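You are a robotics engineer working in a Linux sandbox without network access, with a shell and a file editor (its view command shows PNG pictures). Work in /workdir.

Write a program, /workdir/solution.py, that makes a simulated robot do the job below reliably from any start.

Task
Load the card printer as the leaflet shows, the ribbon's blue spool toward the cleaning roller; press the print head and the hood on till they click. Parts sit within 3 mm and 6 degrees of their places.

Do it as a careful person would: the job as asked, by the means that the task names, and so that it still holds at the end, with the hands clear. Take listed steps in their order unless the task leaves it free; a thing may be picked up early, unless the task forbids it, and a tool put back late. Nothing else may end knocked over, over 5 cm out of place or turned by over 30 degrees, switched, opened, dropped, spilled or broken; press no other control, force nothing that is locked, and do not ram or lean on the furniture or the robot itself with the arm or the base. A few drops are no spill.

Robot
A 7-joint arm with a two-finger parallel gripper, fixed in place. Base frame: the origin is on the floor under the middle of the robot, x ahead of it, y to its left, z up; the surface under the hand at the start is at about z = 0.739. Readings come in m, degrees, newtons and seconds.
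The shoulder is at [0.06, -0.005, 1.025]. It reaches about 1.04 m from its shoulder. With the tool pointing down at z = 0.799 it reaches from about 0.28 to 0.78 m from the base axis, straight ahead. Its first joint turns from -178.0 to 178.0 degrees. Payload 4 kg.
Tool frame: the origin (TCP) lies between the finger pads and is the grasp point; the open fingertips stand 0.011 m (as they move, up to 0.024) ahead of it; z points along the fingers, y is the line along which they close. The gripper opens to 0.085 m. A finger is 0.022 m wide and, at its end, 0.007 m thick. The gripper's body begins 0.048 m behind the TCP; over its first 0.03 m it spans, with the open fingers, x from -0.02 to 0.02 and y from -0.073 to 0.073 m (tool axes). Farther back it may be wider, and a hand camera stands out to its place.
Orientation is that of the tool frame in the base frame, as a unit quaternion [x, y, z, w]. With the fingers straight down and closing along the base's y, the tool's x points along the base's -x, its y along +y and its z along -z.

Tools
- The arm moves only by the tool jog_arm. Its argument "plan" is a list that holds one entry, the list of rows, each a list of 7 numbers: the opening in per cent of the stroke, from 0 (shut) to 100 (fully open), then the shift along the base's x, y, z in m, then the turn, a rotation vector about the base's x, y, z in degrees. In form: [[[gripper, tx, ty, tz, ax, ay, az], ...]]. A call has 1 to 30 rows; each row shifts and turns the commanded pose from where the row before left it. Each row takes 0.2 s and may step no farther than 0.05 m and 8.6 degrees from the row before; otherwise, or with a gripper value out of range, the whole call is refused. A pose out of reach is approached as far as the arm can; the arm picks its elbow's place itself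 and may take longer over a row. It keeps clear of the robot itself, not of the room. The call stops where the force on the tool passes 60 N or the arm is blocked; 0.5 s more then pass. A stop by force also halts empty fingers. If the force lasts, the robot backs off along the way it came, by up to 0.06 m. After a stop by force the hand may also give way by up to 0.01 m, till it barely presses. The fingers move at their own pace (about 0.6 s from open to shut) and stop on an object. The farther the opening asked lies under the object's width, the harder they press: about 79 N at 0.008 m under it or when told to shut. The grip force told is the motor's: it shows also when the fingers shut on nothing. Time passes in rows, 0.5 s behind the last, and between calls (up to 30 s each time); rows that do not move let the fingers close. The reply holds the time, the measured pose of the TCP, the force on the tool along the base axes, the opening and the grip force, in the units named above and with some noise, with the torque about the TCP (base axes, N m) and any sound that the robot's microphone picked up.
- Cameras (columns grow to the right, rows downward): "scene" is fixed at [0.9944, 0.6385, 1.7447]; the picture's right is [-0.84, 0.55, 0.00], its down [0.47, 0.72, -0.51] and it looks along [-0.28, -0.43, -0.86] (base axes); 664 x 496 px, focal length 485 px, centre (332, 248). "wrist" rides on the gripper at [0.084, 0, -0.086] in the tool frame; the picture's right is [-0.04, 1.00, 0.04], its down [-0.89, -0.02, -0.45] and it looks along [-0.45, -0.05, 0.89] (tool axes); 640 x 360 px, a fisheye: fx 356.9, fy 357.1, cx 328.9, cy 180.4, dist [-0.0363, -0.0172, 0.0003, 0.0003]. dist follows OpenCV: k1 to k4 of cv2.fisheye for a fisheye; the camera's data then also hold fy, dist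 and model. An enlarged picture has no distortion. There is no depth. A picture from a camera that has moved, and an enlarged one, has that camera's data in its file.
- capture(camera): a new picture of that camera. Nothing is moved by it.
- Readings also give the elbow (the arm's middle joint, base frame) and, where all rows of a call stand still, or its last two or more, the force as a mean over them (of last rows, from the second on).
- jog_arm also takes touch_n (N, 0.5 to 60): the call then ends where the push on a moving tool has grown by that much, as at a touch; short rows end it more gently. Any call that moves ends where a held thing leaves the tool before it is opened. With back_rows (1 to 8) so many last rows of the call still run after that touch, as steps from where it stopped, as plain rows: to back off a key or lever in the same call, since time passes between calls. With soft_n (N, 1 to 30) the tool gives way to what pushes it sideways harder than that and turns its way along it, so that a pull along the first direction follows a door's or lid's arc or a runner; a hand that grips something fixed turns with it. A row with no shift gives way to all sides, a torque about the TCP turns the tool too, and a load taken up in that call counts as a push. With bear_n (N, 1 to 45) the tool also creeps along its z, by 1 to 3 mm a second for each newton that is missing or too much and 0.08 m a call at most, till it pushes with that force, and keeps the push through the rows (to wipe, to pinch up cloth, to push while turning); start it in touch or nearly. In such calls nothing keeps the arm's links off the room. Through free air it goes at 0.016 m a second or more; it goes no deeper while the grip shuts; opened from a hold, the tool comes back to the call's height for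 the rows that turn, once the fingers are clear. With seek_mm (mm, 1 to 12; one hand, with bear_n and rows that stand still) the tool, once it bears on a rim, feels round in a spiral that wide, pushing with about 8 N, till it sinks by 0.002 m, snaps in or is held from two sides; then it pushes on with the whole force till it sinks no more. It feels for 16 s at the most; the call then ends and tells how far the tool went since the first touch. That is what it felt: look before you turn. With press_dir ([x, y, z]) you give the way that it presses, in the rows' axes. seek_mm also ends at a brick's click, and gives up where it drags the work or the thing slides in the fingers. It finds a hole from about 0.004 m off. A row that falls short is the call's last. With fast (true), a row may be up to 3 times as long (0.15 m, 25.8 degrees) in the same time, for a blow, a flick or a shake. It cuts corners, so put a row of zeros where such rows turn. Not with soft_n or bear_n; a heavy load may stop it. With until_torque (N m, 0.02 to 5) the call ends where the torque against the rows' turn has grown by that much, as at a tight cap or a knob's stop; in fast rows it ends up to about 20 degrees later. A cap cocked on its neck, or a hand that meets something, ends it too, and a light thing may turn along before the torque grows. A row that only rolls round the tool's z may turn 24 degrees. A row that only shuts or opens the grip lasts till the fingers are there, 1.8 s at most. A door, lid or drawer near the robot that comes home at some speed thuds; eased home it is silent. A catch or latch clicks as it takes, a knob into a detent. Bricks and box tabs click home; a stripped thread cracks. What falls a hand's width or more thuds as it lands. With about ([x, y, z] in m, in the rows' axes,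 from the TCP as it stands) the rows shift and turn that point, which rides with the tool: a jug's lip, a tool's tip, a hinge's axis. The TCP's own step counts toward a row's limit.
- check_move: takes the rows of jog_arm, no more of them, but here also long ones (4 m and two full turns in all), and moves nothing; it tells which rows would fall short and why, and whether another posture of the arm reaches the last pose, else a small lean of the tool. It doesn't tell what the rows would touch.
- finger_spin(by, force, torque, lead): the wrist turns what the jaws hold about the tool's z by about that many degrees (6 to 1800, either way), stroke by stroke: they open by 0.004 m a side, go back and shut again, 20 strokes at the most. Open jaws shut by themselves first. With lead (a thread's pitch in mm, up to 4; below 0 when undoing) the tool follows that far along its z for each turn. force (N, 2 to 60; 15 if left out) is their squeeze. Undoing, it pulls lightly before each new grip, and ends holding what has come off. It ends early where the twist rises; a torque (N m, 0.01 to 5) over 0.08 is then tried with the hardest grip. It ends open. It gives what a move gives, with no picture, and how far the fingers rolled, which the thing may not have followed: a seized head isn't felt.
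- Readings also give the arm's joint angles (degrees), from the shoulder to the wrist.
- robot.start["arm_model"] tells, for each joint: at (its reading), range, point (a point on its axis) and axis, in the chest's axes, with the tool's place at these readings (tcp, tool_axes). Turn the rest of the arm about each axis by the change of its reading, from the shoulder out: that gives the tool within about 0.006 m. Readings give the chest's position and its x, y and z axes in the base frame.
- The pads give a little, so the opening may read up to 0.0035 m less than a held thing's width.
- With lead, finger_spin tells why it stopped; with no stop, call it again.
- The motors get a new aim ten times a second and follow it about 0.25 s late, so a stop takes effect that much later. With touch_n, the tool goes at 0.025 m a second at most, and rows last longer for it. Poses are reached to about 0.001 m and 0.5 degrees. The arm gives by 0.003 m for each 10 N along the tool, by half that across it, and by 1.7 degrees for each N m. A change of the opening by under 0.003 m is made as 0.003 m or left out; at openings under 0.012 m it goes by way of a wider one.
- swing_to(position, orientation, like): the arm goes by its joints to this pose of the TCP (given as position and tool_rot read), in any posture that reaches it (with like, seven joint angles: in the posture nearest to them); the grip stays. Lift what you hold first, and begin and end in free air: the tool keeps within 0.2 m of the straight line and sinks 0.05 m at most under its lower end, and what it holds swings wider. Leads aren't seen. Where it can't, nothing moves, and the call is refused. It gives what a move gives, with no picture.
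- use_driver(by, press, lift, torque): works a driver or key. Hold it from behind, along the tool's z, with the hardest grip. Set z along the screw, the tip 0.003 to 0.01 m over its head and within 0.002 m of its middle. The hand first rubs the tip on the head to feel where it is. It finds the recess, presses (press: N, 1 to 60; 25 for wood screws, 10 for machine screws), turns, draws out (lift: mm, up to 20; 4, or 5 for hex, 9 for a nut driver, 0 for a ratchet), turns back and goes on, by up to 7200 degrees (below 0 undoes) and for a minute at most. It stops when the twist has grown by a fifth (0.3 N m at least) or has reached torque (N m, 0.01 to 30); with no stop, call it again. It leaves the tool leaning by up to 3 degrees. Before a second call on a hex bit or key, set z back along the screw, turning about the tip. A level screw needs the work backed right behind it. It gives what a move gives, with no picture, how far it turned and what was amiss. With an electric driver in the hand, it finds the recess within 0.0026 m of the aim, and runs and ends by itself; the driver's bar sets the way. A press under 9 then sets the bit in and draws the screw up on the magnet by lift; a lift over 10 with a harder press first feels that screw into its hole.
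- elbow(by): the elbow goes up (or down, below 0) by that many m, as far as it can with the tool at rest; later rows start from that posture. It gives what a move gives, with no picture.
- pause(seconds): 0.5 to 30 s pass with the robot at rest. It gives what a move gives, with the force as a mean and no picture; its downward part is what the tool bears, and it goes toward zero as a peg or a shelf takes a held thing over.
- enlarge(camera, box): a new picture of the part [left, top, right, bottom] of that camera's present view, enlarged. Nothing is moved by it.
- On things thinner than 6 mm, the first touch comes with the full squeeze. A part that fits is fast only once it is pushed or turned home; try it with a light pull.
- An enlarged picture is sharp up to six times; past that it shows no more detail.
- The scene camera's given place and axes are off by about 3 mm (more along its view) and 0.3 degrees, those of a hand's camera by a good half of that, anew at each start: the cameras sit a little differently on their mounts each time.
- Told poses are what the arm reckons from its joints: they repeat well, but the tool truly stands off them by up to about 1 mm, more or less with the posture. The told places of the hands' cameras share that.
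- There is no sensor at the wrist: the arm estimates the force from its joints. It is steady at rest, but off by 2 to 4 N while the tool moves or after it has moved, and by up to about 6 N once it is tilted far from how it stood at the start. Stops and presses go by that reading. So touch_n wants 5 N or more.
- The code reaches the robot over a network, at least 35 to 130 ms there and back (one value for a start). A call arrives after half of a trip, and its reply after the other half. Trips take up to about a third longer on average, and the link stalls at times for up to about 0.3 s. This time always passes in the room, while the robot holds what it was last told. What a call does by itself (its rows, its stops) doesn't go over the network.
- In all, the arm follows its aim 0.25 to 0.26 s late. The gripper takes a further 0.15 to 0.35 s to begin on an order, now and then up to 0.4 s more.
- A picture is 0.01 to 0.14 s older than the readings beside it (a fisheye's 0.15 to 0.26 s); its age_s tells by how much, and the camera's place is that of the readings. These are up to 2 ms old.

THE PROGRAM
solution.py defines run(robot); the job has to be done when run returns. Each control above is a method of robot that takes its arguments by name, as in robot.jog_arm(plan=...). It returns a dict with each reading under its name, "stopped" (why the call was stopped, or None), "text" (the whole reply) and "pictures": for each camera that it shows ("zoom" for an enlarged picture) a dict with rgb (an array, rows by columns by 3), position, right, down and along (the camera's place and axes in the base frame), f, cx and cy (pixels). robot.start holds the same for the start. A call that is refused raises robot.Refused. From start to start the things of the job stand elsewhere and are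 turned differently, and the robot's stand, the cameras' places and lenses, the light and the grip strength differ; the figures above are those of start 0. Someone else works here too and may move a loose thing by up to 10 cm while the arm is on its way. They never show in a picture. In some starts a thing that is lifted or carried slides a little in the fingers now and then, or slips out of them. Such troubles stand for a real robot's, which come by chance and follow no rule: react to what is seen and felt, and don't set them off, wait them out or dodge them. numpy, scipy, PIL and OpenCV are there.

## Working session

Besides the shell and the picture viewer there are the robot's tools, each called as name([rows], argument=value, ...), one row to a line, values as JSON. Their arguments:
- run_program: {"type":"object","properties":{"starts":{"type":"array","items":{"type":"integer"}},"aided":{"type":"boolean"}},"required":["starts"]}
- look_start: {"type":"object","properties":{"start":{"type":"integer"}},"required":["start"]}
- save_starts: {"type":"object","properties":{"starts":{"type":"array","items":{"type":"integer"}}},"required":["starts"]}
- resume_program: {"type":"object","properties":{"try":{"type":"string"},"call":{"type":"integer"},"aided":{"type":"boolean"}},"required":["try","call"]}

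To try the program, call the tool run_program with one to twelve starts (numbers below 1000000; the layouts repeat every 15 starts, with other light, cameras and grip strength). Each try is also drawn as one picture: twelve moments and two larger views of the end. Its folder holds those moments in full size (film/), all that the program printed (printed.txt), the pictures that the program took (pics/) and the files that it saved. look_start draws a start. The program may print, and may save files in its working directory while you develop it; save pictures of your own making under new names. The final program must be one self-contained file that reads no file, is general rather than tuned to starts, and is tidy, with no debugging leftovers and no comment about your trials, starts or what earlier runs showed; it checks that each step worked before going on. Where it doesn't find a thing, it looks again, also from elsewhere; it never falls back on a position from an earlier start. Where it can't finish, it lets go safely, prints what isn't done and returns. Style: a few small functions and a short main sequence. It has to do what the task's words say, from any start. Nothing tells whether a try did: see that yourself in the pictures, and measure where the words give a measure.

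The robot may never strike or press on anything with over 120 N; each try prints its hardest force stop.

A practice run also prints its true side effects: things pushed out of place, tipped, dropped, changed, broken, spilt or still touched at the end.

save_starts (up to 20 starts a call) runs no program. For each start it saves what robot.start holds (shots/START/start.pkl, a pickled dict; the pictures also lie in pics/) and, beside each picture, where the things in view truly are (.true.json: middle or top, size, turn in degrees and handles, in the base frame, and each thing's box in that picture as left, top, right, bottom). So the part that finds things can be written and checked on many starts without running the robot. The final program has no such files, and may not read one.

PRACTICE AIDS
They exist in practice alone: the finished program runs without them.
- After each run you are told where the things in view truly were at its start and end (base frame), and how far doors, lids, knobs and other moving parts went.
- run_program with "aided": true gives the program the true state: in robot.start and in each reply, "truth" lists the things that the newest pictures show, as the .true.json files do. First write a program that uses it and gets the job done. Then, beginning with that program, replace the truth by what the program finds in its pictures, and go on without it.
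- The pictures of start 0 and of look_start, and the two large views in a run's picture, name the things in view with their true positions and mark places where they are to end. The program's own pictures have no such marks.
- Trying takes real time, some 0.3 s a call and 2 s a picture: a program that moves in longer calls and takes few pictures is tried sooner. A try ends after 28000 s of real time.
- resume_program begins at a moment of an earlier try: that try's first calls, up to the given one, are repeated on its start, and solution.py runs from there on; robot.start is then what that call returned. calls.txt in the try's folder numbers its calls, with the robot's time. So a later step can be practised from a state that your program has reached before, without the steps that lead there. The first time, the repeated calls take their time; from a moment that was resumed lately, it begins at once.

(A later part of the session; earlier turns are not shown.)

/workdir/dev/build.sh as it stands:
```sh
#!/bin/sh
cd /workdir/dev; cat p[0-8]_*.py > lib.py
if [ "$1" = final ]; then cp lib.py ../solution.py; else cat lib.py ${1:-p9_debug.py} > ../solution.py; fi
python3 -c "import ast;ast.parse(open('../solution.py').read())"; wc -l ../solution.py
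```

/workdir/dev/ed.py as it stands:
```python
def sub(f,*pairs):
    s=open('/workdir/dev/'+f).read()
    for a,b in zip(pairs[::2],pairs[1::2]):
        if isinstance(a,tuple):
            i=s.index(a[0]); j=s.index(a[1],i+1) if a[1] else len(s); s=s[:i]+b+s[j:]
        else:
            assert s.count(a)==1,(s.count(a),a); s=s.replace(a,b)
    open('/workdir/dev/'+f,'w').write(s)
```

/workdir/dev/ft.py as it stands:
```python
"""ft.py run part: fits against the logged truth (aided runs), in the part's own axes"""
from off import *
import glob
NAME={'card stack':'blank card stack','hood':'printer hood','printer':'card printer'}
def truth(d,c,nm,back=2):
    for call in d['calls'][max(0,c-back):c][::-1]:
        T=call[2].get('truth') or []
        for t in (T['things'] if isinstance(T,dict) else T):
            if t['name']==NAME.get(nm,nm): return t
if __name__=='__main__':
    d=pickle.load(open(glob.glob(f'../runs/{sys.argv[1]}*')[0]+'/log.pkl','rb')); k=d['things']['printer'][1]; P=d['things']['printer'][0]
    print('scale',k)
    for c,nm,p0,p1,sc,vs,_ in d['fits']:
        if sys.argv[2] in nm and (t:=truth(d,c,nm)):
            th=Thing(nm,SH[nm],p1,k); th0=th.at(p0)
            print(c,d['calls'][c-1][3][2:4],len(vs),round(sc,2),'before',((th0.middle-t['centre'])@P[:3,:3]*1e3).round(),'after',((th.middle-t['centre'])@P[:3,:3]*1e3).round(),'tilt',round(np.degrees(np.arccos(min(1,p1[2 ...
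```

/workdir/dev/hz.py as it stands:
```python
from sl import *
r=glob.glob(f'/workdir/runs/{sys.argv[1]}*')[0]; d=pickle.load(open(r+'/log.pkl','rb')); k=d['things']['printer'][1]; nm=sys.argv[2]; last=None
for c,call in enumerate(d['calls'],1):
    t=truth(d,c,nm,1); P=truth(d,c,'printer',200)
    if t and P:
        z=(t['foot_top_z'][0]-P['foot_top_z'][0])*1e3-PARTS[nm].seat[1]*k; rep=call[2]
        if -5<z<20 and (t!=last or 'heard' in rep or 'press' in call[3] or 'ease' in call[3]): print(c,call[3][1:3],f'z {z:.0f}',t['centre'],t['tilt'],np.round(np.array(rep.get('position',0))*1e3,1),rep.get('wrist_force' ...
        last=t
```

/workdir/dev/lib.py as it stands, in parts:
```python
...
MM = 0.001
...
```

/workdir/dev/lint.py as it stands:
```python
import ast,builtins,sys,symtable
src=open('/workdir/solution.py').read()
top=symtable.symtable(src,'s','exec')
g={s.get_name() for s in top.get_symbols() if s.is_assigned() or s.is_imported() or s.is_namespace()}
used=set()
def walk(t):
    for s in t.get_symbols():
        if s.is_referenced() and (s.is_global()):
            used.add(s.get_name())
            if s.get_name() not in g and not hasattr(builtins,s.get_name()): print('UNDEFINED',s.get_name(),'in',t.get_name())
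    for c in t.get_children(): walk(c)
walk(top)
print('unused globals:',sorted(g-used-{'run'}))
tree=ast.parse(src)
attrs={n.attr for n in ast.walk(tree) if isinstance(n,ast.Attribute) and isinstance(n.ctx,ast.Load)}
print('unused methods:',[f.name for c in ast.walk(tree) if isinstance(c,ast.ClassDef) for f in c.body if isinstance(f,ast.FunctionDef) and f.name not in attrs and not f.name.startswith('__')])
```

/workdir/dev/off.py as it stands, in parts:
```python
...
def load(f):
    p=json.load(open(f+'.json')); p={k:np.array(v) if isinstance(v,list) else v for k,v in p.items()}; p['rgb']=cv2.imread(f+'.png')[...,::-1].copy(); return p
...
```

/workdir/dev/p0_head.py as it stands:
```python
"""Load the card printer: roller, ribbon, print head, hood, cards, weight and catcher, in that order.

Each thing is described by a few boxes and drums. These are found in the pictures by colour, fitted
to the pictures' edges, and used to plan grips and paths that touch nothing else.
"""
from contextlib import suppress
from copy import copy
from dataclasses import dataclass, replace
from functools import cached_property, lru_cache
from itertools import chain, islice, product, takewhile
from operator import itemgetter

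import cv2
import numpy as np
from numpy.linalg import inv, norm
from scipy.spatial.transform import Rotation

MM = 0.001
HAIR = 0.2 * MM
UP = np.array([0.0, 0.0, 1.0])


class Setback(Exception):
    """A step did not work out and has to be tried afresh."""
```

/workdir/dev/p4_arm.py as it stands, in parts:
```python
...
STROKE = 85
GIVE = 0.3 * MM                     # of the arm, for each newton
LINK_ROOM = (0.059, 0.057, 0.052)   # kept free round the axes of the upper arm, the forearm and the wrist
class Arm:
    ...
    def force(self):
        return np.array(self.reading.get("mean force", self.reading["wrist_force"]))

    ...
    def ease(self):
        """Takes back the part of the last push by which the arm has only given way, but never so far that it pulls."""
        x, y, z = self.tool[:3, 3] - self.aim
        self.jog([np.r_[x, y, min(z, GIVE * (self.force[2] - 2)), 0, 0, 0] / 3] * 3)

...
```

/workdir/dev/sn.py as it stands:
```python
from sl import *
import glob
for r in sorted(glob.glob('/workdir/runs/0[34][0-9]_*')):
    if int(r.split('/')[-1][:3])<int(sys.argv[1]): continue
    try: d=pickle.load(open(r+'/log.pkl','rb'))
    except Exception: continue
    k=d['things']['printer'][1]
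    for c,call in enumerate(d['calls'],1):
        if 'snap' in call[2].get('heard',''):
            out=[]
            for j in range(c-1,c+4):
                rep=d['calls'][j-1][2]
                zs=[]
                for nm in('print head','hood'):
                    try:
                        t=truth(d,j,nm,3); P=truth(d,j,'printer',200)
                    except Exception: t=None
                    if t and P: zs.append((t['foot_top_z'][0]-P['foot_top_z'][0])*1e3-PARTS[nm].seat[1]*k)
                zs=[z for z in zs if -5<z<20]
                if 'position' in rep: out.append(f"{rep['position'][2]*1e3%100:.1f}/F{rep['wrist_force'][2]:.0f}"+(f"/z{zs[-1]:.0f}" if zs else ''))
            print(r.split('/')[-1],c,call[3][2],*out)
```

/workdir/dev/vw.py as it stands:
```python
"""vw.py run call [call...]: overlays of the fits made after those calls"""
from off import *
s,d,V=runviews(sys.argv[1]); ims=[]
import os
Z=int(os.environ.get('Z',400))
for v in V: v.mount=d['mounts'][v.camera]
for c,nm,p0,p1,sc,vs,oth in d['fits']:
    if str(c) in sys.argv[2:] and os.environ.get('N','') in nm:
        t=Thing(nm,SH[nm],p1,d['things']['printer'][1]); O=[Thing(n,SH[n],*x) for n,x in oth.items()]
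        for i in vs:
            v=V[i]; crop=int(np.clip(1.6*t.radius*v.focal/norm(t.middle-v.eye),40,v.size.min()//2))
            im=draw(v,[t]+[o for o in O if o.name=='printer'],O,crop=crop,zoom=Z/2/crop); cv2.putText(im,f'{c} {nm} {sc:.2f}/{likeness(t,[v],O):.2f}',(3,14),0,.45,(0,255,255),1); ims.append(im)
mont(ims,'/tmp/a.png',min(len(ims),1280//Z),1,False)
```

```bash
cd /workdir/dev; export OMP_NUM_THREADS=1; python3 tr.py 044_start93 128 170 | cut -c1-190; python3 hz.py 044_start93 'print head' | cut -c1-140 | head -40;  python3 sn.py 44
```

```text
128 swing_to<swing<travel  [623.3 20.8 924.7] F[0.8 -0.6 -0.9] gap30.4/78 
129 settle<travel [0.0 0.0 0.0] g18 [623.2 20.8 925.0] F[0.9 -0.7 -1.0] gap30.4/78 
   fit print head [40, 41] 0.42 [0.1 0.2 -0.8] [-0.2 0.3 1.4]
   fit print head [40, 41] 0.46 [-0.1 1.0 -0.7] [0.2 0.5 1.3]
   fit print head [40, 41] 0.42 [-0.5 1.8 -0.3] [3.1 0.9 -0.0]
   fit printer [40, 41] 0.63 [-0.1 -0.3 0.0] [0.0 0.0 -0.1]
   131 SIGHT in hand [ 1.54 -0.06 -0.12] [-0.25 -0.23 -0.78] printer [-0.23 -0.26] -0.04
132 glide<insert [0.9 -2.1 -3.6] g18 [624.5 19.0 921.3] F[0.2 -0.1 -0.9] gap30.4/79 
133 glide<insert [-0.4 -0.3 -24.9] g18 [624.3 18.5 896.2] F[-0.6 -0.8 -1.0] gap30.4/78 
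   fit print head [42, 43] 0.44 [-0.0 0.2 -0.8] [-0.2 0.3 1.4]
   fit print head [42, 43] 0.44 [-0.1 1.0 -0.0] [3.1 0.6 0.6]
   fit print head [42, 43] 0.45 [-0.3 1.6 -0.4] [2.5 0.8 -0.2]
   fit printer [42, 43] 0.61 [0.3 -0.1 0.0] [0.0 -0.0 -0.1]
   135 SIGHT in hand [-0.28 -0.03 0.63] [-0.57 0.05 -0.32] printer [ 0.12 -0.01] -0.05
136 glide<line_up [0.1 1.0 -0.7] g18 [624.0 19.4 895.4] F[1.0 0.7 -1.0] gap30.4/79 
137 glide<lower [0.4 0.1 -40.9] g18 [624.4 19.8 867.1] F[-0.1 0.2 0.3] gap30.4/78 stopped in row 14: the force on the tool changed by as much 
138 glide<press [-0.2 -0.0 -3.0] g18 [624.3 20.1 867.3] F[-0.6 0.7 5.8] gap30.4/78 
139 glide<press [-0.2 0.1 -3.0] g18 [624.4 20.2 867.1] F[-0.9 0.5 10.6] gap30.4/78 
140 glide<press [-0.3 0.0 -3.0] g18 [624.4 20.3 867.0] F[0.8 1.0 15.3] gap30.4/79 
141 glide<press [-0.0 0.1 -3.0] g18 [624.6 20.3 866.8] F[0.5 1.3 20.3] gap30.4/78 
142 glide<press [-0.1 0.1 -3.0] g18 [624.7 20.2 866.6] F[-0.5 1.3 25.6] gap30.4/78 
143 glide<press [-0.2 0.2 -3.0] g18 [625.3 20.2 865.7] F[-0.3 0.9 28.1] gap30.4/79 
144 glide<press [-0.2 0.1 -3.0] g18 [625.4 20.2 865.0] F[0.8 -0.1 31.7] gap30.4/79 
145 glide<press [-0.0 -0.1 -3.0] g18 [625.9 20.0 863.7] F[0.7 -0.1 34.0] gap30.8/78 
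146 glide<press [-0.0 -0.1 -3.0] g18 [626.4 19.7 862.5] F[-1.4 1.2 36.9] gap31.2/79 
147 glide<press [-0.4 0.1 -3.0] g18 [626.3 19.7 862.4] F[-1.5 0.7 40.1] gap31.2/78 
148 glide<press [-0.4 0.1 -3.0] g18 [626.3 19.6 862.1] F[-0.1 0.5 43.7] gap31.6/80 
149 glide<press [-0.1 0.0 -2.5] g18 [626.3 19.7 861.9] F[-2.1 -0.2 47.5] gap31.6/79 
150 glide<press [-0.5 -0.1 -1.5] g18 [626.2 19.7 861.8] F[-1.9 1.0 50.5] gap31.6/79 
151 glide<press [-0.5 0.1 -1.5] g18 [626.2 19.7 861.7] F[-2.3 0.9 52.3] gap31.6/79 
152 ease<goes_home [4.9 -0.8 15.1] g18 [626.3 19.3 861.8] F[-6.1 1.6 29.9] gap31.2/79 
153 feel_round<lower [0.0 0.0 0.0] g18 [616.4 19.1 865.8] F[1.9 -4.6 5.9] gap30.8/79 
154 swing_to<feel_round<lower  [616.3 19.2 865.8] F[1.7 -0.9 -0.6] gap30.8/79 
155 glide<press [0.1 -0.2 -3.0] g18 [616.5 19.1 865.6] F[1.1 -0.7 3.8] gap30.4/79 
156 glide<press [0.0 -0.2 -3.0] g18 [616.7 19.1 865.4] F[0.7 -0.5 7.0] gap30.4/79 
157 glide<press [-0.0 -0.1 -3.0] g18 [617.2 19.1 865.2] F[-0.2 -0.1 11.9] gap30.4/79 
158 glide<press [-0.2 -0.1 -3.0] g18 [617.3 19.0 865.0] F[0.3 1.3 16.8] gap30.4/78 
159 glide<press [-0.1 0.2 -3.0] g18 [617.5 19.3 864.5] F[1.9 1.2 22.1] gap30.4/78 
160 glide<press [0.2 0.1 -3.0] g18 [617.5 19.2 864.4] F[0.3 1.0 25.6] gap30.8/79 
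161 glide<press [-0.0 0.1 -3.0] g18 [617.7 19.2 864.1] F[-1.7 -0.2 31.0] gap30.8/79 
162 glide<press [-0.4 -0.1 -3.0] g18 [617.5 19.0 863.8] F[-1.2 0.5 35.2] gap30.8/79 
163 glide<press [-0.4 0.1 -3.0] g18 [617.7 19.1 863.3] F[-1.0 0.0 40.1] gap30.8/78 
164 glide<press [-0.3 -0.1 -3.0] g18 [618.2 19.4 862.9] F[-1.9 -0.1 43.6] gap30.8/79 
165 glide<press [-0.5 -0.1 -2.5] g18 [618.3 19.4 862.8] F[-1.4 0.9 47.0] gap31.2/79 
166 glide<press [-0.4 0.1 -1.5] g18 [618.4 19.4 862.6] F[-0.1 0.4 49.8] gap31.2/78 
167 glide<press [-0.2 0.0 -1.5] g18 [618.6 19.5 862.5] F[-0.4 0.4 51.5] gap31.2/79 
168 ease<goes_home [4.3 0.7 14.9] g18 [618.6 19.0 862.7] F[-3.5 -0.2 28.5] gap31.2/79 
169 glide<insert [5.8 0.5 33.8] g18 [624.2 19.7 879.4] F[-0.8 -1.7 -1.5] gap30.8/78 
137 ['glide', 'lower'] z 8 [0.627, 0.004, 0.837] 0 [624.4  19.8 867.1] [-0.1, 0.2, 0.3] 
138 ['glide', 'press'] z 9 [0.627, 0.005, 0.837] 0 [624.3  20.1 867.3] [-0.6, 0.7, 5.8] 
139 ['glide', 'press'] z 8 [0.627, 0.005, 0.837] 0 [624.4  20.2 867.1] [-0.9, 0.5, 10.6] 
140 ['glide', 'press'] z 8 [0.627, 0.005, 0.837] 1 [624.4  20.3 867. ] [0.8, 1.0, 15.3] 
141 ['glide', 'press'] z 8 [0.627, 0.005, 0.836] 1 [624.6  20.3 866.8] [0.5, 1.3, 20.3] 
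142 ['glide', 'press'] z 8 [0.627, 0.005, 0.836] 1 [624.7  20.2 866.6] [-0.5, 1.3, 25.6] 
143 ['glide', 'press'] z 6 [0.627, 0.004, 0.835] 2 [625.3  20.2 865.7] [-0.3, 0.9, 28.1] 
144 ['glide', 'press'] z 4 [0.627, 0.004, 0.835] 3 [625.4  20.2 865. ] [0.8, -0.1, 31.7] 
145 ['glide', 'press'] z 2 [0.627, 0.004, 0.834] 4 [625.9  20.  863.7] [0.7, -0.1, 34.0] 
146 ['glide', 'press'] z 0 [0.627, 0.004, 0.833] 5 [626.4  19.7 862.5] [-1.4, 1.2, 36.9] 
147 ['glide', 'press'] z 0 [0.627, 0.004, 0.833] 5 [626.3  19.7 862.4] [-1.5, 0.7, 40.1] 
148 ['glide', 'press'] z 0 [0.627, 0.004, 0.833] 5 [626.3  19.6 862.1] [-0.1, 0.5, 43.7] 
149 ['glide', 'press'] z 0 [0.627, 0.004, 0.833] 5 [626.3  19.7 861.9] [-2.1, -0.2, 47.5] 
150 ['glide', 'press'] z 0 [0.627, 0.004, 0.833] 5 [626.2  19.7 861.8] [-1.9, 1.0, 50.5] 
151 ['glide', 'press'] z 0 [0.627, 0.004, 0.833] 5 [626.2  19.7 861.7] [-2.3, 0.9, 52.3] 
152 ['ease', 'goes_home'] z 0 [0.627, 0.004, 0.833] 5 [626.3  19.3 861.8] [-6.1, 1.6, 29.9] 
153 ['feel_round', 'lower'] z 8 [0.619, 0.005, 0.837] 2 [616.4  19.1 865.8] [1.9, -4.6, 5.9] 
155 ['glide', 'press'] z 8 [0.619, 0.004, 0.837] 2 [616.5  19.1 865.6] [1.1, -0.7, 3.8] 
156 ['glide', 'press'] z 8 [0.62, 0.004, 0.837] 2 [616.7  19.1 865.4] [0.7, -0.5, 7.0] 
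157 ['glide', 'press'] z 7 [0.62, 0.004, 0.836] 2 [617.2  19.1 865.2] [-0.2, -0.1, 11.9] 
158 ['glide', 'press'] z 7 [0.62, 0.004, 0.836] 2 [617.3  19.  865. ] [0.3, 1.3, 16.8] 
159 ['glide', 'press'] z 6 [0.62, 0.004, 0.836] 2 [617.5  19.3 864.5] [1.9, 1.2, 22.1] 
160 ['glide', 'press'] z 6 [0.62, 0.004, 0.836] 2 [617.5  19.2 864.4] [0.3, 1.0, 25.6] 
161 ['glide', 'press'] z 5 [0.62, 0.004, 0.835] 2 [617.7  19.2 864.1] [-1.7, -0.2, 31.0] 
162 ['glide', 'press'] z 5 [0.62, 0.004, 0.835] 3 [617.5  19.  863.8] [-1.2, 0.5, 35.2] 
163 ['glide', 'press'] z 4 [0.62, 0.004, 0.835] 3 [617.7  19.1 863.3] [-1.0, 0.0, 40.1] 
164 ['glide', 'press'] z 4 [0.62, 0.004, 0.835] 3 [618.2  19.4 862.9] [-1.9, -0.1, 43.6] 
165 ['glide', 'press'] z 3 [0.62, 0.004, 0.835] 3 [618.3  19.4 862.8] [-1.4, 0.9, 47.0] 
166 ['glide', 'press'] z 3 [0.62, 0.004, 0.834] 4 [618.4  19.4 862.6] [-0.1, 0.4, 49.8] 
167 ['glide', 'press'] z 3 [0.62, 0.004, 0.834] 4 [618.6  19.5 862.5] [-0.4, 0.4, 51.5] 
168 ['ease', 'goes_home'] z 3 [0.62, 0.004, 0.834] 4 [618.6  19.  862.7] [-3.5, -0.2, 28.5] 
173 ['glide', 'lower'] z 6 [0.628, 0.003, 0.835] 2 [623.6  19.4 862.8] [-1.0, -2.2, 0.5] 
174 ['glide', 'press'] z 6 [0.628, 0.003, 0.835] 2 [623.6  19.3 862.9] [1.2, -1.9, 4.4] 
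175 ['glide', 'press'] z 6 [0.628, 0.003, 0.835] 2 [623.6  19.5 862.8] [-1.3, -2.3, 9.5] 
176 ['glide', 'press'] z 6 [0.628, 0.003, 0.835] 2 [623.5  19.5 862.8] [-3.4, -0.7, 15.2] 
177 ['glide', 'press'] z 6 [0.628, 0.003, 0.835] 2 [623.4  19.5 862.5] [-2.9, -1.4, 19.4] 
178 ['glide', 'press'] z 5 [0.628, 0.003, 0.835] 2 [623.3  19.5 862.3] [-4.0, -1.3, 22.6] 
179 ['glide', 'press'] z 0 [0.628, 0.003, 0.829] 2 [623.4  19.1 856.6] [-0.9, -1.1, 19.0] 
180 ['glide', 'press'] z 0 [0.628, 0.003, 0.829] 2 [623.7  19.1 856.1] [0.7, -2.2, 21.3] snap
181 ['glide', 'press'] z 0 [0.628, 0.003, 0.828] 1 [623.8  19.2 855.7] [0.2, -2.0, 23.3] 
044_start100 217 press 60.6/F28/z3 55.1/F23/z-0 54.9/F22/z-0 54.5/F19/z-0 54.4/F11/z-0
044_start100 250 press 80.7/F10/z-0 80.3/F14/z-0 80.3/F14/z-0 80.3/F22/z-0 80.3/F20/z-0
044_start90 146 press 56.2/F32/z6 49.2/F25/z0 49.2/F16/z0 49.2/F10/z0 49.2/F-0/z0
044_start90 178 lower 99.7/F-1/z11 88.8/F6/z1 88.8/F9/z1 88.8/F15/z1 88.8/F18/z1
044_start92 134 lower 91.2/F-0 54.5/F10/z-0 54.1/F14/z-0 54.0/F18/z-0 54.0/F22/z-0
044_start92 172 press 99.3/F16/z-0 98.3/F19/z-0 98.3/F20/z-0 98.3/F23/z-0 98.3/F23/z-0
044_start93 180 press 56.6/F19/z0 56.1/F21/z0 55.7/F23/z0 55.3/F14/z0 55.3/F9/z0
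044_start93 213 lower 1.7/F-3/z9 92.2/F7/z0 92.2/F11/z0 92.1/F18/z0 92.0/F17/z0
044_start94 160 press 49.6/F11/z2 47.0/F10/z0 46.9/F15/z0 46.8/F16/z0 46.6/F23/z0
044_start94 196 press 83.7/F10/z1 82.8/F13/z-0 82.8/F16/z-0 82.8/F18/z-0 82.8/F24/z-0
044_start99 182 press 59.0/F7/z2 57.6/F10/z0 57.5/F14/z0 57.4/F18/z0 57.3/F21/z0
044_start99 227 press 93.3/F31/z-0 92.5/F34/z-0 92.5/F21/z-0 92.5/F14/z-0 92.6/F1/z-0
```

```bash
cd /workdir/dev; export OMP_NUM_THREADS=1; cat > gv.py <<'E'
from sl import *
import glob
for r in sorted(glob.glob('/workdir/runs/04[1-3]_*')):
    d=pickle.load(open(r+'/log.pkl','rb')); out=[]
    for c,call in enumerate(d['calls']):
        if 'ease' in call[3] and 'wrist_force' in d['calls'][c-1][2]:
            dz=np.sum(call[1]['plan'][0],0)[3]*1e3; F0=d['calls'][c-1][2]['wrist_force'][2]; F1=call[2]['wrist_force'][2]
            tilt=np.degrees(np.arccos(-Rotation.from_quat(call[2]['tool_rot']).as_matrix()[2,2]))
            if F0>12: out.append(f"{dz/(F0-F1):.2f}@{F0:.0f}N,{tilt:.0f}d")
    print(r.split('/')[-1],*out)
E
python3 gv.py
```

```text
041_start75 0.78@13N,65d
041_start76 0.92@13N,1d
041_start77 0.71@16N,60d
041_start78 0.65@21N,51d 0.68@34N,0d
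041_start79 0.69@13N,50d 0.71@18N,0d
041_start80 0.83@32N,0d 0.77@26N,10d
042_start81 0.63@39N,1d
042_start82 0.59@21N,56d 0.67@41N,0d
042_start83 0.73@26N,0d 0.70@22N,0d
042_start85 0.87@24N,11d
042_start86
042_start88 0.75@29N,1d 0.61@22N,5d
043_start100 0.83@34N,10d 0.63@13N,5d
043_start101 0.77@15N,5d
043_start86 0.82@19N,5d 0.87@38N,5d
043_start89 0.65@17N,45d 0.76@36N,1d
043_start91 0.82@20N,0d 0.76@15N,24d
043_start99 0.81@34N,6d/workdir/dev/gv.py:8: RuntimeWarning: invalid value encountered in arccos
  tilt=np.degrees(np.arccos(-Rotation.from_quat(call[2]['tool_rot']).as_matrix()[2,2]))
```

```bash
cd /workdir/dev; export OMP_NUM_THREADS=1; python3 - <<'E'
from ed import sub
sub('p4_arm.py','min(z, GIVE * (self.force[2] - 2))','min(z, GIVE * max(self.force[2], 0))','GIVE = 0.3 * MM ','GIVE = 0.7 * MM ')
E
cat p2_things.py | sed -n 1,70p; python3 ft.py 044_start93 'print head' | cut -c1-170 | tail -22;  python3 ft.py 044_start93 'printer' | cut -c1-170 | head -12; N=head python3 vw.py 044_start93 135
```

```text
# ---------------------------------------------------------------- the things, in mm at nominal size

TABLE, WHITE, DARK, GREEN, BLUE, PINK, CYAN, ORANGE, METAL, SLATE, BROWN, PALE = range(12)
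DELICATE = (PINK, CYAN, PALE)   # the ribbon and the roller's tacky face
TABLE_SIZE = np.array([805, 1240])


def printer_pieces():
    """The printer, with x from the card hopper to the output tray."""
    stations = (-196.5, -192.8, -167.5, -131.5, -106.2, -86, -61, -48, 25, 44, 77, 90.5)
    openings = (0, 27.5, 56, 27.5, 0, 40.5, 0, 44.5, 55.5, 44.5, 0)
    deck = sum((pair(WHITE, x, (half, 65), (24, 86.5)) for *x, half in zip(stations, stations[1:], openings)), [])
    shell = (pair(WHITE, (-196.5, 90.5), (65, 75), (24, 88))
             + box(WHITE, (-206.5, -196.5), 65, (24, 88)) + box(WHITE, (90.5, 100.5), 65, (24, 88))
             + sum((drum(WHITE, corner, 10, (24, 88), 2) for corner in product((-196.5, 90.5), (-65, 65))), []))
    floors = (box(DARK, (-192.8, -106.2), 27.5, (24, 46)) + pair(WHITE, (-167.5, -131.5), (27.5, 56), (24, 50))
              + box(DARK, (-86, -61), 40.5, (24, 60))
              + box(DARK, (-48, 77), 44.5, (24, 46)) + pair(WHITE, (25, 44), (44.5, 55.5), (24, 79)))
    pins = pair(DARK, (-89, -85.3), (47, 61.7), (86.5, 93.5)) + pair(DARK, (81.3, 85), (47, 61.7), (86.5, 93.5))
    tray = (pair(DARK, (97, 206.5), (30.5, 40), (0, 23)) + box(DARK, (97, 106), 30.5, (0, 23))
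            + box(DARK, (199, 206.5), 30.5, (0, 23)) + box(DARK, (106, 199), 30.5, (0, 15.7)))
    return deck + shell + floors + pins + tray


def spool(ribbon, hub, x, radius):
    return (drum(ribbon, (21, x), radius - 1.4, (-30, 30), 1)
            + drum(hub, (21, x), radius, (30, 40.6), 1) + drum(hub, (21, x), radius, (-40.6, -30), 1))


PIECES = {
    "printer": printer_pieces(),
    "leaflet": [(WHITE, [(-89, 1.5), (-86.4, 0), (55.9, 246.5), (53.3, 248)], (-196, 196), 0),
                (WHITE, [(-86.4, 0), (90, 0), (-16, 122)], (-196, 196), 0)],
    "head rest": box(BROWN, 24.7, 44.7, (0, 18)),
    "cleaning roller": (box(GREEN, 11.7, 39.7, (25, 28)) + pair(GREEN, 11.7, (36.1, 39.7), (0, 25))
                        + box(GREEN, 6, 15.7, (28, 49.6)) + drum(PALE, (12, 0), 9.8, (-36.1, 36.1), 1)),
    "ribbon cassette": (pair(DARK, 61.7, (40.6, 43.6), (0, 31.4)) + box(DARK, (-15.4, -2.6), 40.6, (30, 42))
                        + box(DARK, (-15.4, -2.6), 16.6, (42, 65.4))
                        + spool(PINK, BLUE, -40, 20) + spool(DARK, WHITE, 45, 12)
                        + box(PINK, (-19, 2), 30, (3.2, 3.7)) + box(CYAN, (2, 23), 30, (3.2, 3.7))),
    "print head": box(METAL, 7.7, 31.7, (0, 24)) + box(METAL, 8.7, 54.8, (24, 32.8)) + box(ORANGE, 5.7, 14.8, (32.8, 54.6)),
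    "hood": walls(SLATE, 90.4, 65.5, (0, 28.7), 3) + box(SLATE, 90.4, 65.5, (28.7, 31.7)) + box(SLATE, 29.5, 7.8, (31.7, 57.3)),
    "card stack": box(WHITE, 42.6, 26.8, (0, 37.8)),
    "card weight": box(METAL, 42.2, 26.5, (0, 3.9)) + drum(DARK, (0, 0), 11, (3.9, 26), 2),
    "card catcher": walls(BLUE, 45.7, 29.7, (0, 35.8), 2.2) + box(BLUE, 43.5, 27.5, (0, 3)),
}


@dataclass(frozen=True)
class Handle:
    middle: tuple           # x and y of an upright piece that the jaws can close on
    halves: tuple           # its half sizes along x and y
    floors: tuple           # heights that the fingertips may reach down to
    closings: range         # directions (degrees from x) along which the jaws may close
    squeeze: float = 12     # how far under its width the jaws are sent
    cost: float = 0


@dataclass(frozen=True)
class Part:
    seat: tuple             # x and z of its foot in the printer
    depth: float            # how far it sinks from the first contact to its seat
    handles: list
    turns: tuple = (0, 180)  # ways round in which it may be seated
    leans: tuple = (0,)     # angles about its x from which it settles into its seat by itself
    latch: float = 0        # how far above its seat a latch holds it, till it is pressed and clicks


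ANY_WAY, ALONG_X, ALONG_Y = range(0, 180, 15), [0], [90]
PARTS = {
scale 1.0104740160627015
36 ['look_down_on', 'survey'] 4 0.53 before [ 1.  2. -2.] after [ 1.  2. -2.] tilt 88 88 size [0.018, 0.111, 0.056] [0.0176 0.1107 0.0552]
112 ['look_for', 'accept'] 2 0.62 before [ 1.  2. -2.] after [ 1.  1. -2.] tilt 88 88 size [0.018, 0.111, 0.056] [0.0176 0.1107 0.0552]
116 ['pick', 'move'] 1 0.69 before [ 1.  1. -2.] after [ 1.  0. -2.] tilt 88 88 size [0.018, 0.111, 0.056] [0.0176 0.1107 0.0552]
118 ['pick', 'move'] 1 0.65 before [ 1.  0. -2.] after [ 0.  1. -2.] tilt 88 88 size [0.018, 0.111, 0.056] [0.0176 0.1107 0.0552]
131 ['sight_load', 'sight_load'] 2 0.42 before [-2.  1.  0.] after [-2.  1. -0.] tilt 0 1 size [0.018, 0.111, 0.056] [0.0176 0.1107 0.0552]
131 ['sight_load', 'sight_load'] 2 0.46 before [-2.  1.  0.] after [-1.  1. -0.] tilt 1 1 size [0.018, 0.111, 0.056] [0.0176 0.1107 0.0552]
131 ['sight_load', 'sight_load'] 2 0.42 before [-2.  1. -0.] after [-2.  1. -1.] tilt 3 1 size [0.018, 0.111, 0.056] [0.0176 0.1107 0.0552]
135 ['sight_load', 'sight_load'] 2 0.44 before [-2.  0. -0.] after [-1.  0. -1.] tilt 0 0 size [0.018, 0.111, 0.056] [0.0176 0.1107 0.0552]
135 ['sight_load', 'sight_load'] 2 0.44 before [-0.  0. -2.] after [-1.  0. -2.] tilt 3 0 size [0.018, 0.111, 0.056] [0.0176 0.1107 0.0552]
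135 ['sight_load', 'sight_load'] 2 0.45 before [-1.  0. -1.] after [-1.  0. -2.] tilt 3 0 size [0.018, 0.111, 0.056] [0.0176 0.1107 0.0552]
171 ['sight_load', 'sight_load'] 2 0.23 before [-3.  0. -1.] after [-3.  0. -1.] tilt 2 3 size [0.018, 0.111, 0.056] [0.0176 0.1107 0.0552]
171 ['sight_load', 'sight_load'] 2 0.54 before [-2. -0. -3.] after [-0.  1. -0.] tilt 4 3 size [0.018, 0.111, 0.056] [0.0176 0.1107 0.0552]
171 ['sight_load', 'sight_load'] 2 0.55 before [-3.  0. -1.] after [-0.  1. -0.] tilt 4 3 size [0.018, 0.111, 0.056] [0.0176 0.1107 0.0552]
scale 1.0104740160627015
58 ['sight_load', 'sight_load'] 2 0.64 before [ 1.  1. -1.] after [ 1.  1. -1.] tilt 0 0 size [0.417, 0.152, 0.096] [0.4173 0.1516 0.0945]
62 ['sight_load', 'sight_load'] 2 0.65 before [ 1.  1. -1.] after [ 1.  1. -1.] tilt 0 0 size [0.417, 0.152, 0.096] [0.4173 0.1516 0.0945]
73 ['check_seat', 'move'] 2 0.72 before [ 1.  1. -1.] after [ 1.  1. -1.] tilt 0 0 size [0.417, 0.152, 0.096] [0.4173 0.1516 0.0945]
94 ['sight_load', 'sight_load'] 2 0.7 before [ 1.  1. -1.] after [ 1.  1. -1.] tilt 0 0 size [0.417, 0.152, 0.096] [0.4173 0.1516 0.0945]
98 ['sight_load', 'sight_load'] 2 0.63 before [ 1.  1. -1.] after [ 1.  1. -1.] tilt 0 0 size [0.417, 0.152, 0.096] [0.4173 0.1516 0.0945]
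108 ['check_seat', 'move'] 2 0.71 before [ 1.  1. -1.] after [ 1.  1. -1.] tilt 0 0 size [0.417, 0.152, 0.096] [0.4173 0.1516 0.0945]
131 ['sight_load', 'sight_load'] 2 0.63 before [ 1.  1. -1.] after [ 1.  1. -1.] tilt 0 0 size [0.417, 0.152, 0.096] [0.4173 0.1516 0.0945]
135 ['sight_load', 'sight_load'] 2 0.61 before [ 1.  1. -1.] after [ 1.  1. -1.] tilt 0 0 size [0.417, 0.152, 0.096] [0.4173 0.1516 0.0945]
171 ['sight_load', 'sight_load'] 2 0.63 before [ 1.  1. -1.] after [ 1.  1. -1.] tilt 0 0 size [0.417, 0.152, 0.096] [0.4173 0.1516 0.0945]
207 ['sight_load', 'sight_load'] 2 0.68 before [ 1.  1. -1.] after [ 1.  1. -1.] tilt 0 0 size [0.417, 0.152, 0.096] [0.4173 0.1516 0.0945]
211 ['sight_load', 'sight_load'] 2 0.63 before [ 1.  1. -1.] after [ 1.  1. -1.] tilt 0 0 size [0.417, 0.152, 0.096] [0.4173 0.1516 0.0945]
```

View /tmp/a.png

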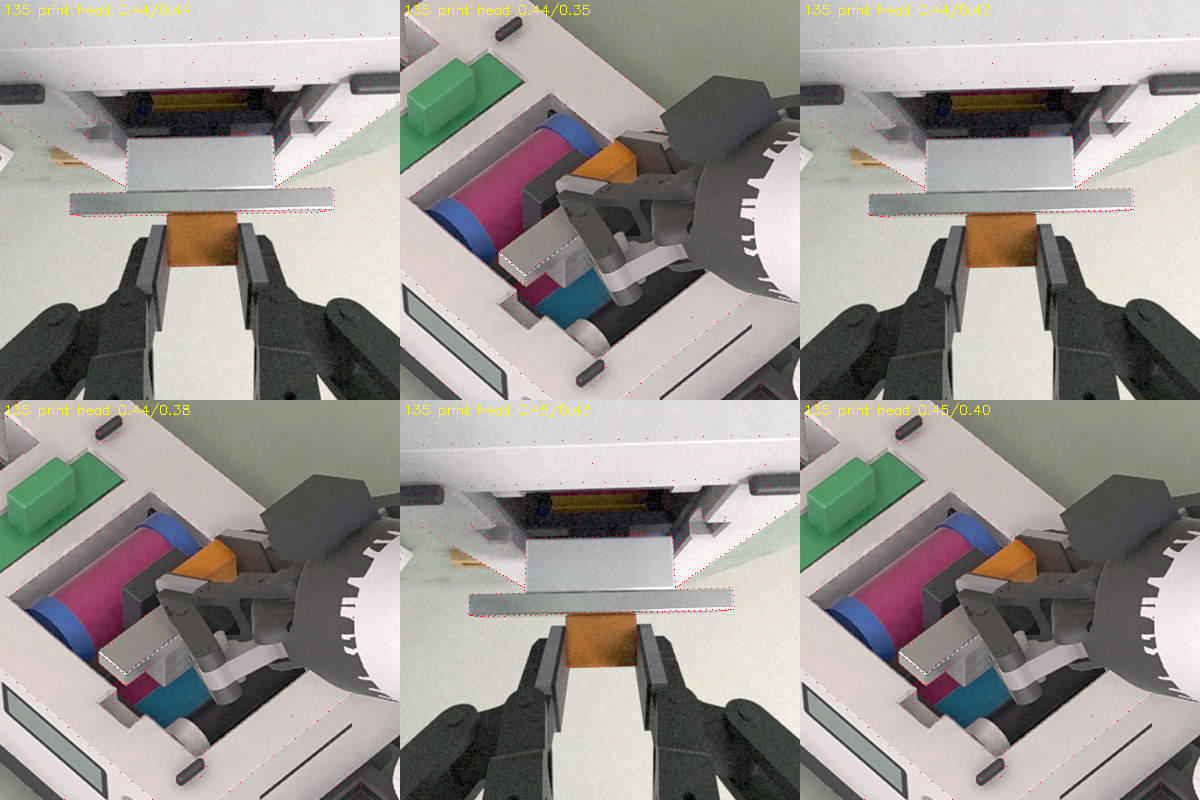

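```bash
cd /workdir/dev; ./build.sh
```

```text
1629 ../solution.py
```

run_program(starts=[95,96,97,98,102,103], aided=true)

```text
start 95: the program ran to its end; ended at 723 s after 339 calls; force stops 0; side effects: none; picture: runs/045_start95/film.png
truly, at the start (base frame, m): cleaning roller middle [0.763, -0.07, 0.759], turned 40.0 degrees; ribbon cassette middle [0.422, 0.406, 0.767], turned -94.0 degrees; blank card stack middle [0.601, -0.111, 0.754], turned 138.0 degrees; card weight middle [0.472, 0.199, 0.749], turned 99.0 degrees; card catcher middle [0.555, 0.444, 0.753], turned -176.0 degrees; print head middle [0.463, -0.028, 0.744], turned 29.0 degrees; printer hood middle [0.466, 0.611, 0.763], turned -23.0 degrees; card printer leaflet middle [0.307, 0.05, 0.877], turned 88.0 degrees; print head rest middle [0.538, -0.169, 0.744], turned 49.0 degrees; card printer middle [0.669, 0.149, 0.781], turned 58.0 degrees
truly, at the end (base frame, m): blank card stack middle [0.595, 0.027, 0.798], turned 58.0 degrees; card weight middle [0.595, 0.028, 0.829], turned 58.0 degrees; card catcher middle [0.746, 0.273, 0.768], turned -121.0 degrees; printer hood middle [0.668, 0.148, 0.847], turned 58.0 degrees; card printer middle [0.669, 0.149, 0.781], turned 58.0 degrees
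The printer is loaded.
AUDIT roller 0,-1,0/1,0 ssette 1,0,0/0,0  stack 0,-2,1/0,0 weight 1,-1,0/0,0 atcher 0,0,1/1,0 t head 0,0,1/0,0 hood 1,0,0/0,0 leaflet 3/-0 leant [] seeks [] maxF 34

start 96: the program ran to its end; ended at 605 s after 313 calls; force stops 0; side effects: none; picture: runs/045_start96/film.png
truly, at the start (base frame, m): cleaning roller middle [0.616, 0.243, 0.774], turned -76.0 degrees; ribbon cassette middle [0.82, -0.364, 0.782], turned -134.0 degrees; blank card stack middle [0.783, 0.13, 0.768], turned -51.0 degrees; card weight middle [0.779, -0.099, 0.763], turned -1.0 degrees; card catcher middle [0.641, -0.368, 0.767], turned 8.0 degrees; print head middle [0.492, 0.166, 0.758], turned -33.0 degrees; printer hood middle [0.467, -0.454, 0.778], turned -169.0 degrees; card printer middle [0.61, -0.09, 0.797], turned -70.0 degrees
truly, at the end (base frame, m): blank card stack middle [0.559, 0.055, 0.815], turned -70.0 degrees; card weight middle [0.559, 0.055, 0.849], turned -70.0 degrees; card catcher middle [0.664, -0.238, 0.783], turned -70.0 degrees; printer hood middle [0.609, -0.088, 0.869], turned -70.0 degrees; card printer middle [0.61, -0.09, 0.797], turned -70.0 degrees
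The printer is loaded.
AUDIT roller 0,1,1/-1,0 ssette 1,0,1/0,0  stack 0,2,0/0,0 weight 0,2,0/0,0 atcher 1,0,0/0,0 t head 0,0,0/0,0 hood 0,0,1/0,0 leaflet 3/1 leant [] seeks [] maxF 37

start 97: the program ran to its end; ended at 594 s after 288 calls; force stops 0; side effects: none; picture: runs/045_start97/film.png
truly, at the start (base frame, m): cleaning roller middle [0.534, -0.291, 0.758], turned 7.0 degrees; ribbon cassette middle [0.717, 0.551, 0.766], turned -142.0 degrees; blank card stack middle [0.478, -0.023, 0.752], turned 117.0 degrees; card weight middle [0.719, -0.099, 0.747], turned -13.0 degrees; card catcher middle [0.54, 0.451, 0.751], turned 72.0 degrees; print head middle [0.467, -0.281, 0.742], turned -160.0 degrees; printer hood middle [0.363, 0.461, 0.762], turned -41.0 degrees; card printer leaflet middle [0.297, -0.004, 0.86], turned 87.0 degrees; card printer middle [0.592, 0.171, 0.781], turned 121.0 degrees; print head rest middle [0.514, -0.136, 0.742], turned 86.0 degrees
truly, at the end (base frame, m): blank card stack middle [0.669, 0.043, 0.799], turned 121.0 degrees; card weight middle [0.67, 0.043, 0.832], turned -59.0 degrees; card catcher middle [0.513, 0.303, 0.767], turned 120.0 degrees; printer hood middle [0.593, 0.17, 0.851], turned -59.0 degrees; card printer middle [0.592, 0.171, 0.781], turned 121.0 degrees
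The printer is loaded.
AUDIT roller 0,0,0/0,0 ssette 0,-1,0/0,0  stack 1,0,0/0,0 weight 0,-1,0/0,0 atcher 1,0,0/-1,0 t head 0,-1,0/0,0 hood 1,0,0/0,0 leaflet 4/-6 leant [] seeks [] maxF 40

start 98: the program ran to its end; ended at 709 s after 358 calls; force stops 0; side effects: none; picture: runs/045_start98/film.png
truly, at the start (base frame, m): cleaning roller middle [0.622, 0.288, 0.768], turned 75.0 degrees; ribbon cassette middle [0.768, -0.356, 0.776], turned 146.0 degrees; blank card stack middle [0.489, 0.174, 0.763], turned 104.0 degrees; card weight middle [0.762, 0.029, 0.758], turned 84.0 degrees; card catcher middle [0.492, -0.273, 0.762], turned -11.0 degrees; print head middle [0.741, 0.231, 0.753], turned -156.0 degrees; printer hood middle [0.53, -0.453, 0.772], turned -99.0 degrees; card printer middle [0.622, -0.054, 0.789], turned -72.0 degrees
truly, at the end (base frame, m): blank card stack middle [0.579, 0.077, 0.805], turned 108.0 degrees; card weight middle [0.579, 0.077, 0.836], turned 109.0 degrees; card catcher middle [0.667, -0.189, 0.776], turned 108.0 degrees; printer hood middle [0.622, -0.053, 0.854], turned -72.0 degrees; card printer middle [0.622, -0.054, 0.789], turned -72.0 degrees
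print head: the arm was stopped on its way: the held thing left the tool; the commanded pose is now the measured one
card stack: the arm was stopped on its way: the held thing left the tool; the commanded pose is now the measured one
The printer is loaded.
AUDIT roller 1,0,0/0,0 ssette 0,1,0/0,0  stack 1,0,0/0,0 weight 1,0,0/1,0 atcher 1,1,0/0,0 t head 1,1,0/0,0 hood 1,0,0/0,0 leaflet 3/-1 leant [] seeks [] maxF 32

start 102: the program ran to its end; ended at 614 s after 328 calls; force stops 0; side effects: none; picture: runs/045_start102/film.png
truly, at the start (base frame, m): cleaning roller middle [0.464, 0.076, 0.772], turned -83.0 degrees; ribbon cassette middle [0.791, -0.339, 0.78], turned -74.0 degrees; blank card stack middle [0.636, -0.388, 0.767], turned -18.0 degrees; card weight middle [0.457, 0.293, 0.762], turned 5.0 degrees; card catcher middle [0.68, 0.162, 0.766], turned 34.0 degrees; print head middle [0.736, 0.366, 0.758], turned 13.0 degrees; printer hood middle [0.476, -0.522, 0.776], turned 180.0 degrees; print head rest middle [0.692, 0.263, 0.772], turned -89.0 degrees; card printer middle [0.61, -0.126, 0.793], turned -95.0 degrees
truly, at the end (base frame, m): blank card stack middle [0.622, 0.013, 0.81], turned 85.0 degrees; card weight middle [0.622, 0.013, 0.84], turned -95.0 degrees; card catcher middle [0.598, -0.268, 0.781], turned 85.0 degrees; printer hood middle [0.61, -0.124, 0.858], turned -95.0 degrees; card printer middle [0.61, -0.126, 0.793], turned -95.0 degrees
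hood: it no longer lies where it was seen
card catcher: the arm was stopped on its way: the held thing left the tool; the commanded pose is now the measured one
The printer is loaded.
AUDIT roller 0,0,0/0,0 ssette 1,0,1/0,0  stack 0,0,1/0,0 weight 0,0,0/0,0 atcher 0,0,1/0,0 t head 0,0,1/0,0 hood 0,0,0/0,0 leaflet 3/0 leant [] seeks [] maxF 24

start 103: the program ran to its end; ended at 687 s after 342 calls; force stops 0; side effects: none; picture: runs/045_start103/film.png
truly, at the start (base frame, m): cleaning roller middle [0.676, -0.247, 0.764], turned -1.0 degrees; ribbon cassette middle [0.45, 0.402, 0.771], turned -172.0 degrees; blank card stack middle [0.566, 0.504, 0.758], turned -69.0 degrees; card weight middle [0.778, -0.116, 0.753], turned 103.0 degrees; card catcher middle [0.546, -0.195, 0.757], turned 179.0 degrees; print head middle [0.659, -0.417, 0.749], turned 80.0 degrees; printer hood middle [0.356, 0.257, 0.768], turned -171.0 degrees; card printer leaflet middle [0.366, -0.116, 0.865], turned 84.0 degrees; print head rest middle [0.575, -0.279, 0.764], turned 87.0 degrees; card printer middle [0.642, 0.075, 0.785], turned 68.0 degrees
truly, at the end (base frame, m): card weight middle [0.59, -0.056, 0.832], turned 68.0 degrees; card catcher middle [0.695, 0.208, 0.772], turned -112.0 degrees; printer hood middle [0.642, 0.073, 0.85], turned 69.0 degrees; card printer middle [0.642, 0.075, 0.785], turned 68.0 degrees
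The printer is loaded.
AUDIT roller 1,-2,0/0,0 ssette 0,0,-1/1,0  stack 1,-1,-1/0,0 weight -1,-1,0/0,0 atcher 0,1,0/0,0 t head 0,-1,0/0,0 hood 0,-1,0/1,0 leaflet 1/-1 leant [] seeks [] maxF 35
```

```bash
cd /workdir/dev; export OMP_NUM_THREADS=1; cat > rel.py <<'E'
from sl import *
import glob
for r in sorted(glob.glob(f'/workdir/runs/{sys.argv[1]}_*')):
    d=pickle.load(open(r+'/log.pkl','rb')); out=[]
    for c,call in enumerate(d['calls']):
        if 'ease' in call[3] and 'let_go' in call[3]:
            a,b=call[2],d['calls'][c+1][2]
            out.append(f"{a['wrist_force'][2]:.0f}>{b['wrist_force'][2]:.0f}N/{(b['position'][2]-a['position'][2])*1e3:.1f}")
    print(r.split('/')[-1],*out)
E
python3 rel.py 045; ./build.sh final; python3 lint.py; grep -n -i -E "start [0-9]|starts|trial|debug|truth|pickle|open\(|earlier run|TODO" ../solution.py; head -60 ../solution.py; python3 -m pyflakes ../solution.py; awk 'length>130' ../solution.py | wc -l
```

```text
045_start102 -1>-1N/0.0 0>-2N/-0.2 -1>-3N/-1.2 0>0N/0.0 1>1N/-0.1 1>1N/-1.1 -0>-1N/-0.4 2>2N/1.2 -0>-1N/0.0
045_start103 -1>-1N/-0.5 -1>-2N/0.0 1>-0N/0.1 -2>-2N/0.0 3>-1N/-0.5 0>-2N/0.0 0>0N/-0.9 1>-2N/0.0 -0>-1N/-0.1
045_start95 -0>-1N/0.1 1>1N/-0.9 -0>-0N/0.0 1>0N/0.0 2>1N/-0.1 0>0N/0.1 -1>1N/0.0 2>2N/0.4 1>-0N/0.3
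045_start96 4>4N/0.0 -1>2N/0.0 2>2N/0.0 4>2N/0.0 -1>3N/0.0 -0>3N/0.7 2>2N/0.0 3>2N/0.4
045_start97 -0>-1N/-1.1 1>-2N/0.0 -1>0N/-1.0 0>0N/-0.1 2>-1N/0.1 0>-0N/0.0 0>0N/0.0
045_start98 -0>-1N/0.1 -1>-1N/-0.6 -0>-1N/0.0 0>-1N/-0.9 -4>-2N/1.7 2>-1N/-0.5 -2>-2N/0.0 0>-1N/-0.2 -2>-1N/0.1 -0>-1N/0.0
1580 ../solution.py
unused globals: []
unused methods: []
105:            starts = np.array(list(product(*[[sign] if i == axis else axes[i] for i in range(3)])))
107:            share = self.enter(starts, ray)
108:            points = starts[share < 1] + share[share < 1, None] * ray
151:        starts = points + MM * unit(eye - points)
152:        return np.any([solid.enter(starts, eye - starts) < 0.9 for solid in self.solids], 0)
"""Load the card printer: roller, ribbon, print head, hood, cards, weight and catcher, in that order.

Each thing is described by a few boxes and drums. These are found in the pictures by colour, fitted
to the pictures' edges, and used to plan grips and paths that touch nothing else.
"""
from contextlib import suppress
from copy import copy
from dataclasses import dataclass, replace
from functools import cached_property, lru_cache
from itertools import chain, islice, product, takewhile
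from operator import itemgetter

import cv2
import numpy as np
from numpy.linalg import inv, norm
from scipy.spatial.transform import Rotation

MM = 0.001
HAIR = 0.2 * MM
UP = np.array([0.0, 0.0, 1.0])


class Setback(Exception):
    """A step did not work out and has to be tried afresh."""


# ---------------------------------------------------------------- geometry

def shift(x=0.0, y=0.0, z=0.0):
    pose = np.eye(4)
    pose[:3, 3] = x, y, z
    return pose


def turn(x=0.0, y=0.0, z=0.0):
    """Pose of a rotation vector in degrees."""
    pose = np.eye(4)
    pose[:3, :3] = cv2.Rodrigues(np.radians([x, y, z], dtype=float))[0]
    return pose


def frame(x, y, z, origin):
    return np.r_[np.c_[x, y, z, origin], [[0, 0, 0, 1.0]]]


def nudge(step):
    return shift(*step[:3]) @ turn(*step[3:6])


def apply(pose, points):
    return points @ pose[:3, :3].T + pose[:3, 3]


def unit(vectors):
    return vectors / np.maximum(norm(vectors, axis=-1, keepdims=True), 1e-12)


def difference(start, end):
    """Shift (m) and turn (degrees), along the base's axes, from one pose to another."""
    rotation = Rotation.from_matrix(end[:3, :3] @ start[:3, :3].T)
6
python3.13: No module named pyflakes
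```

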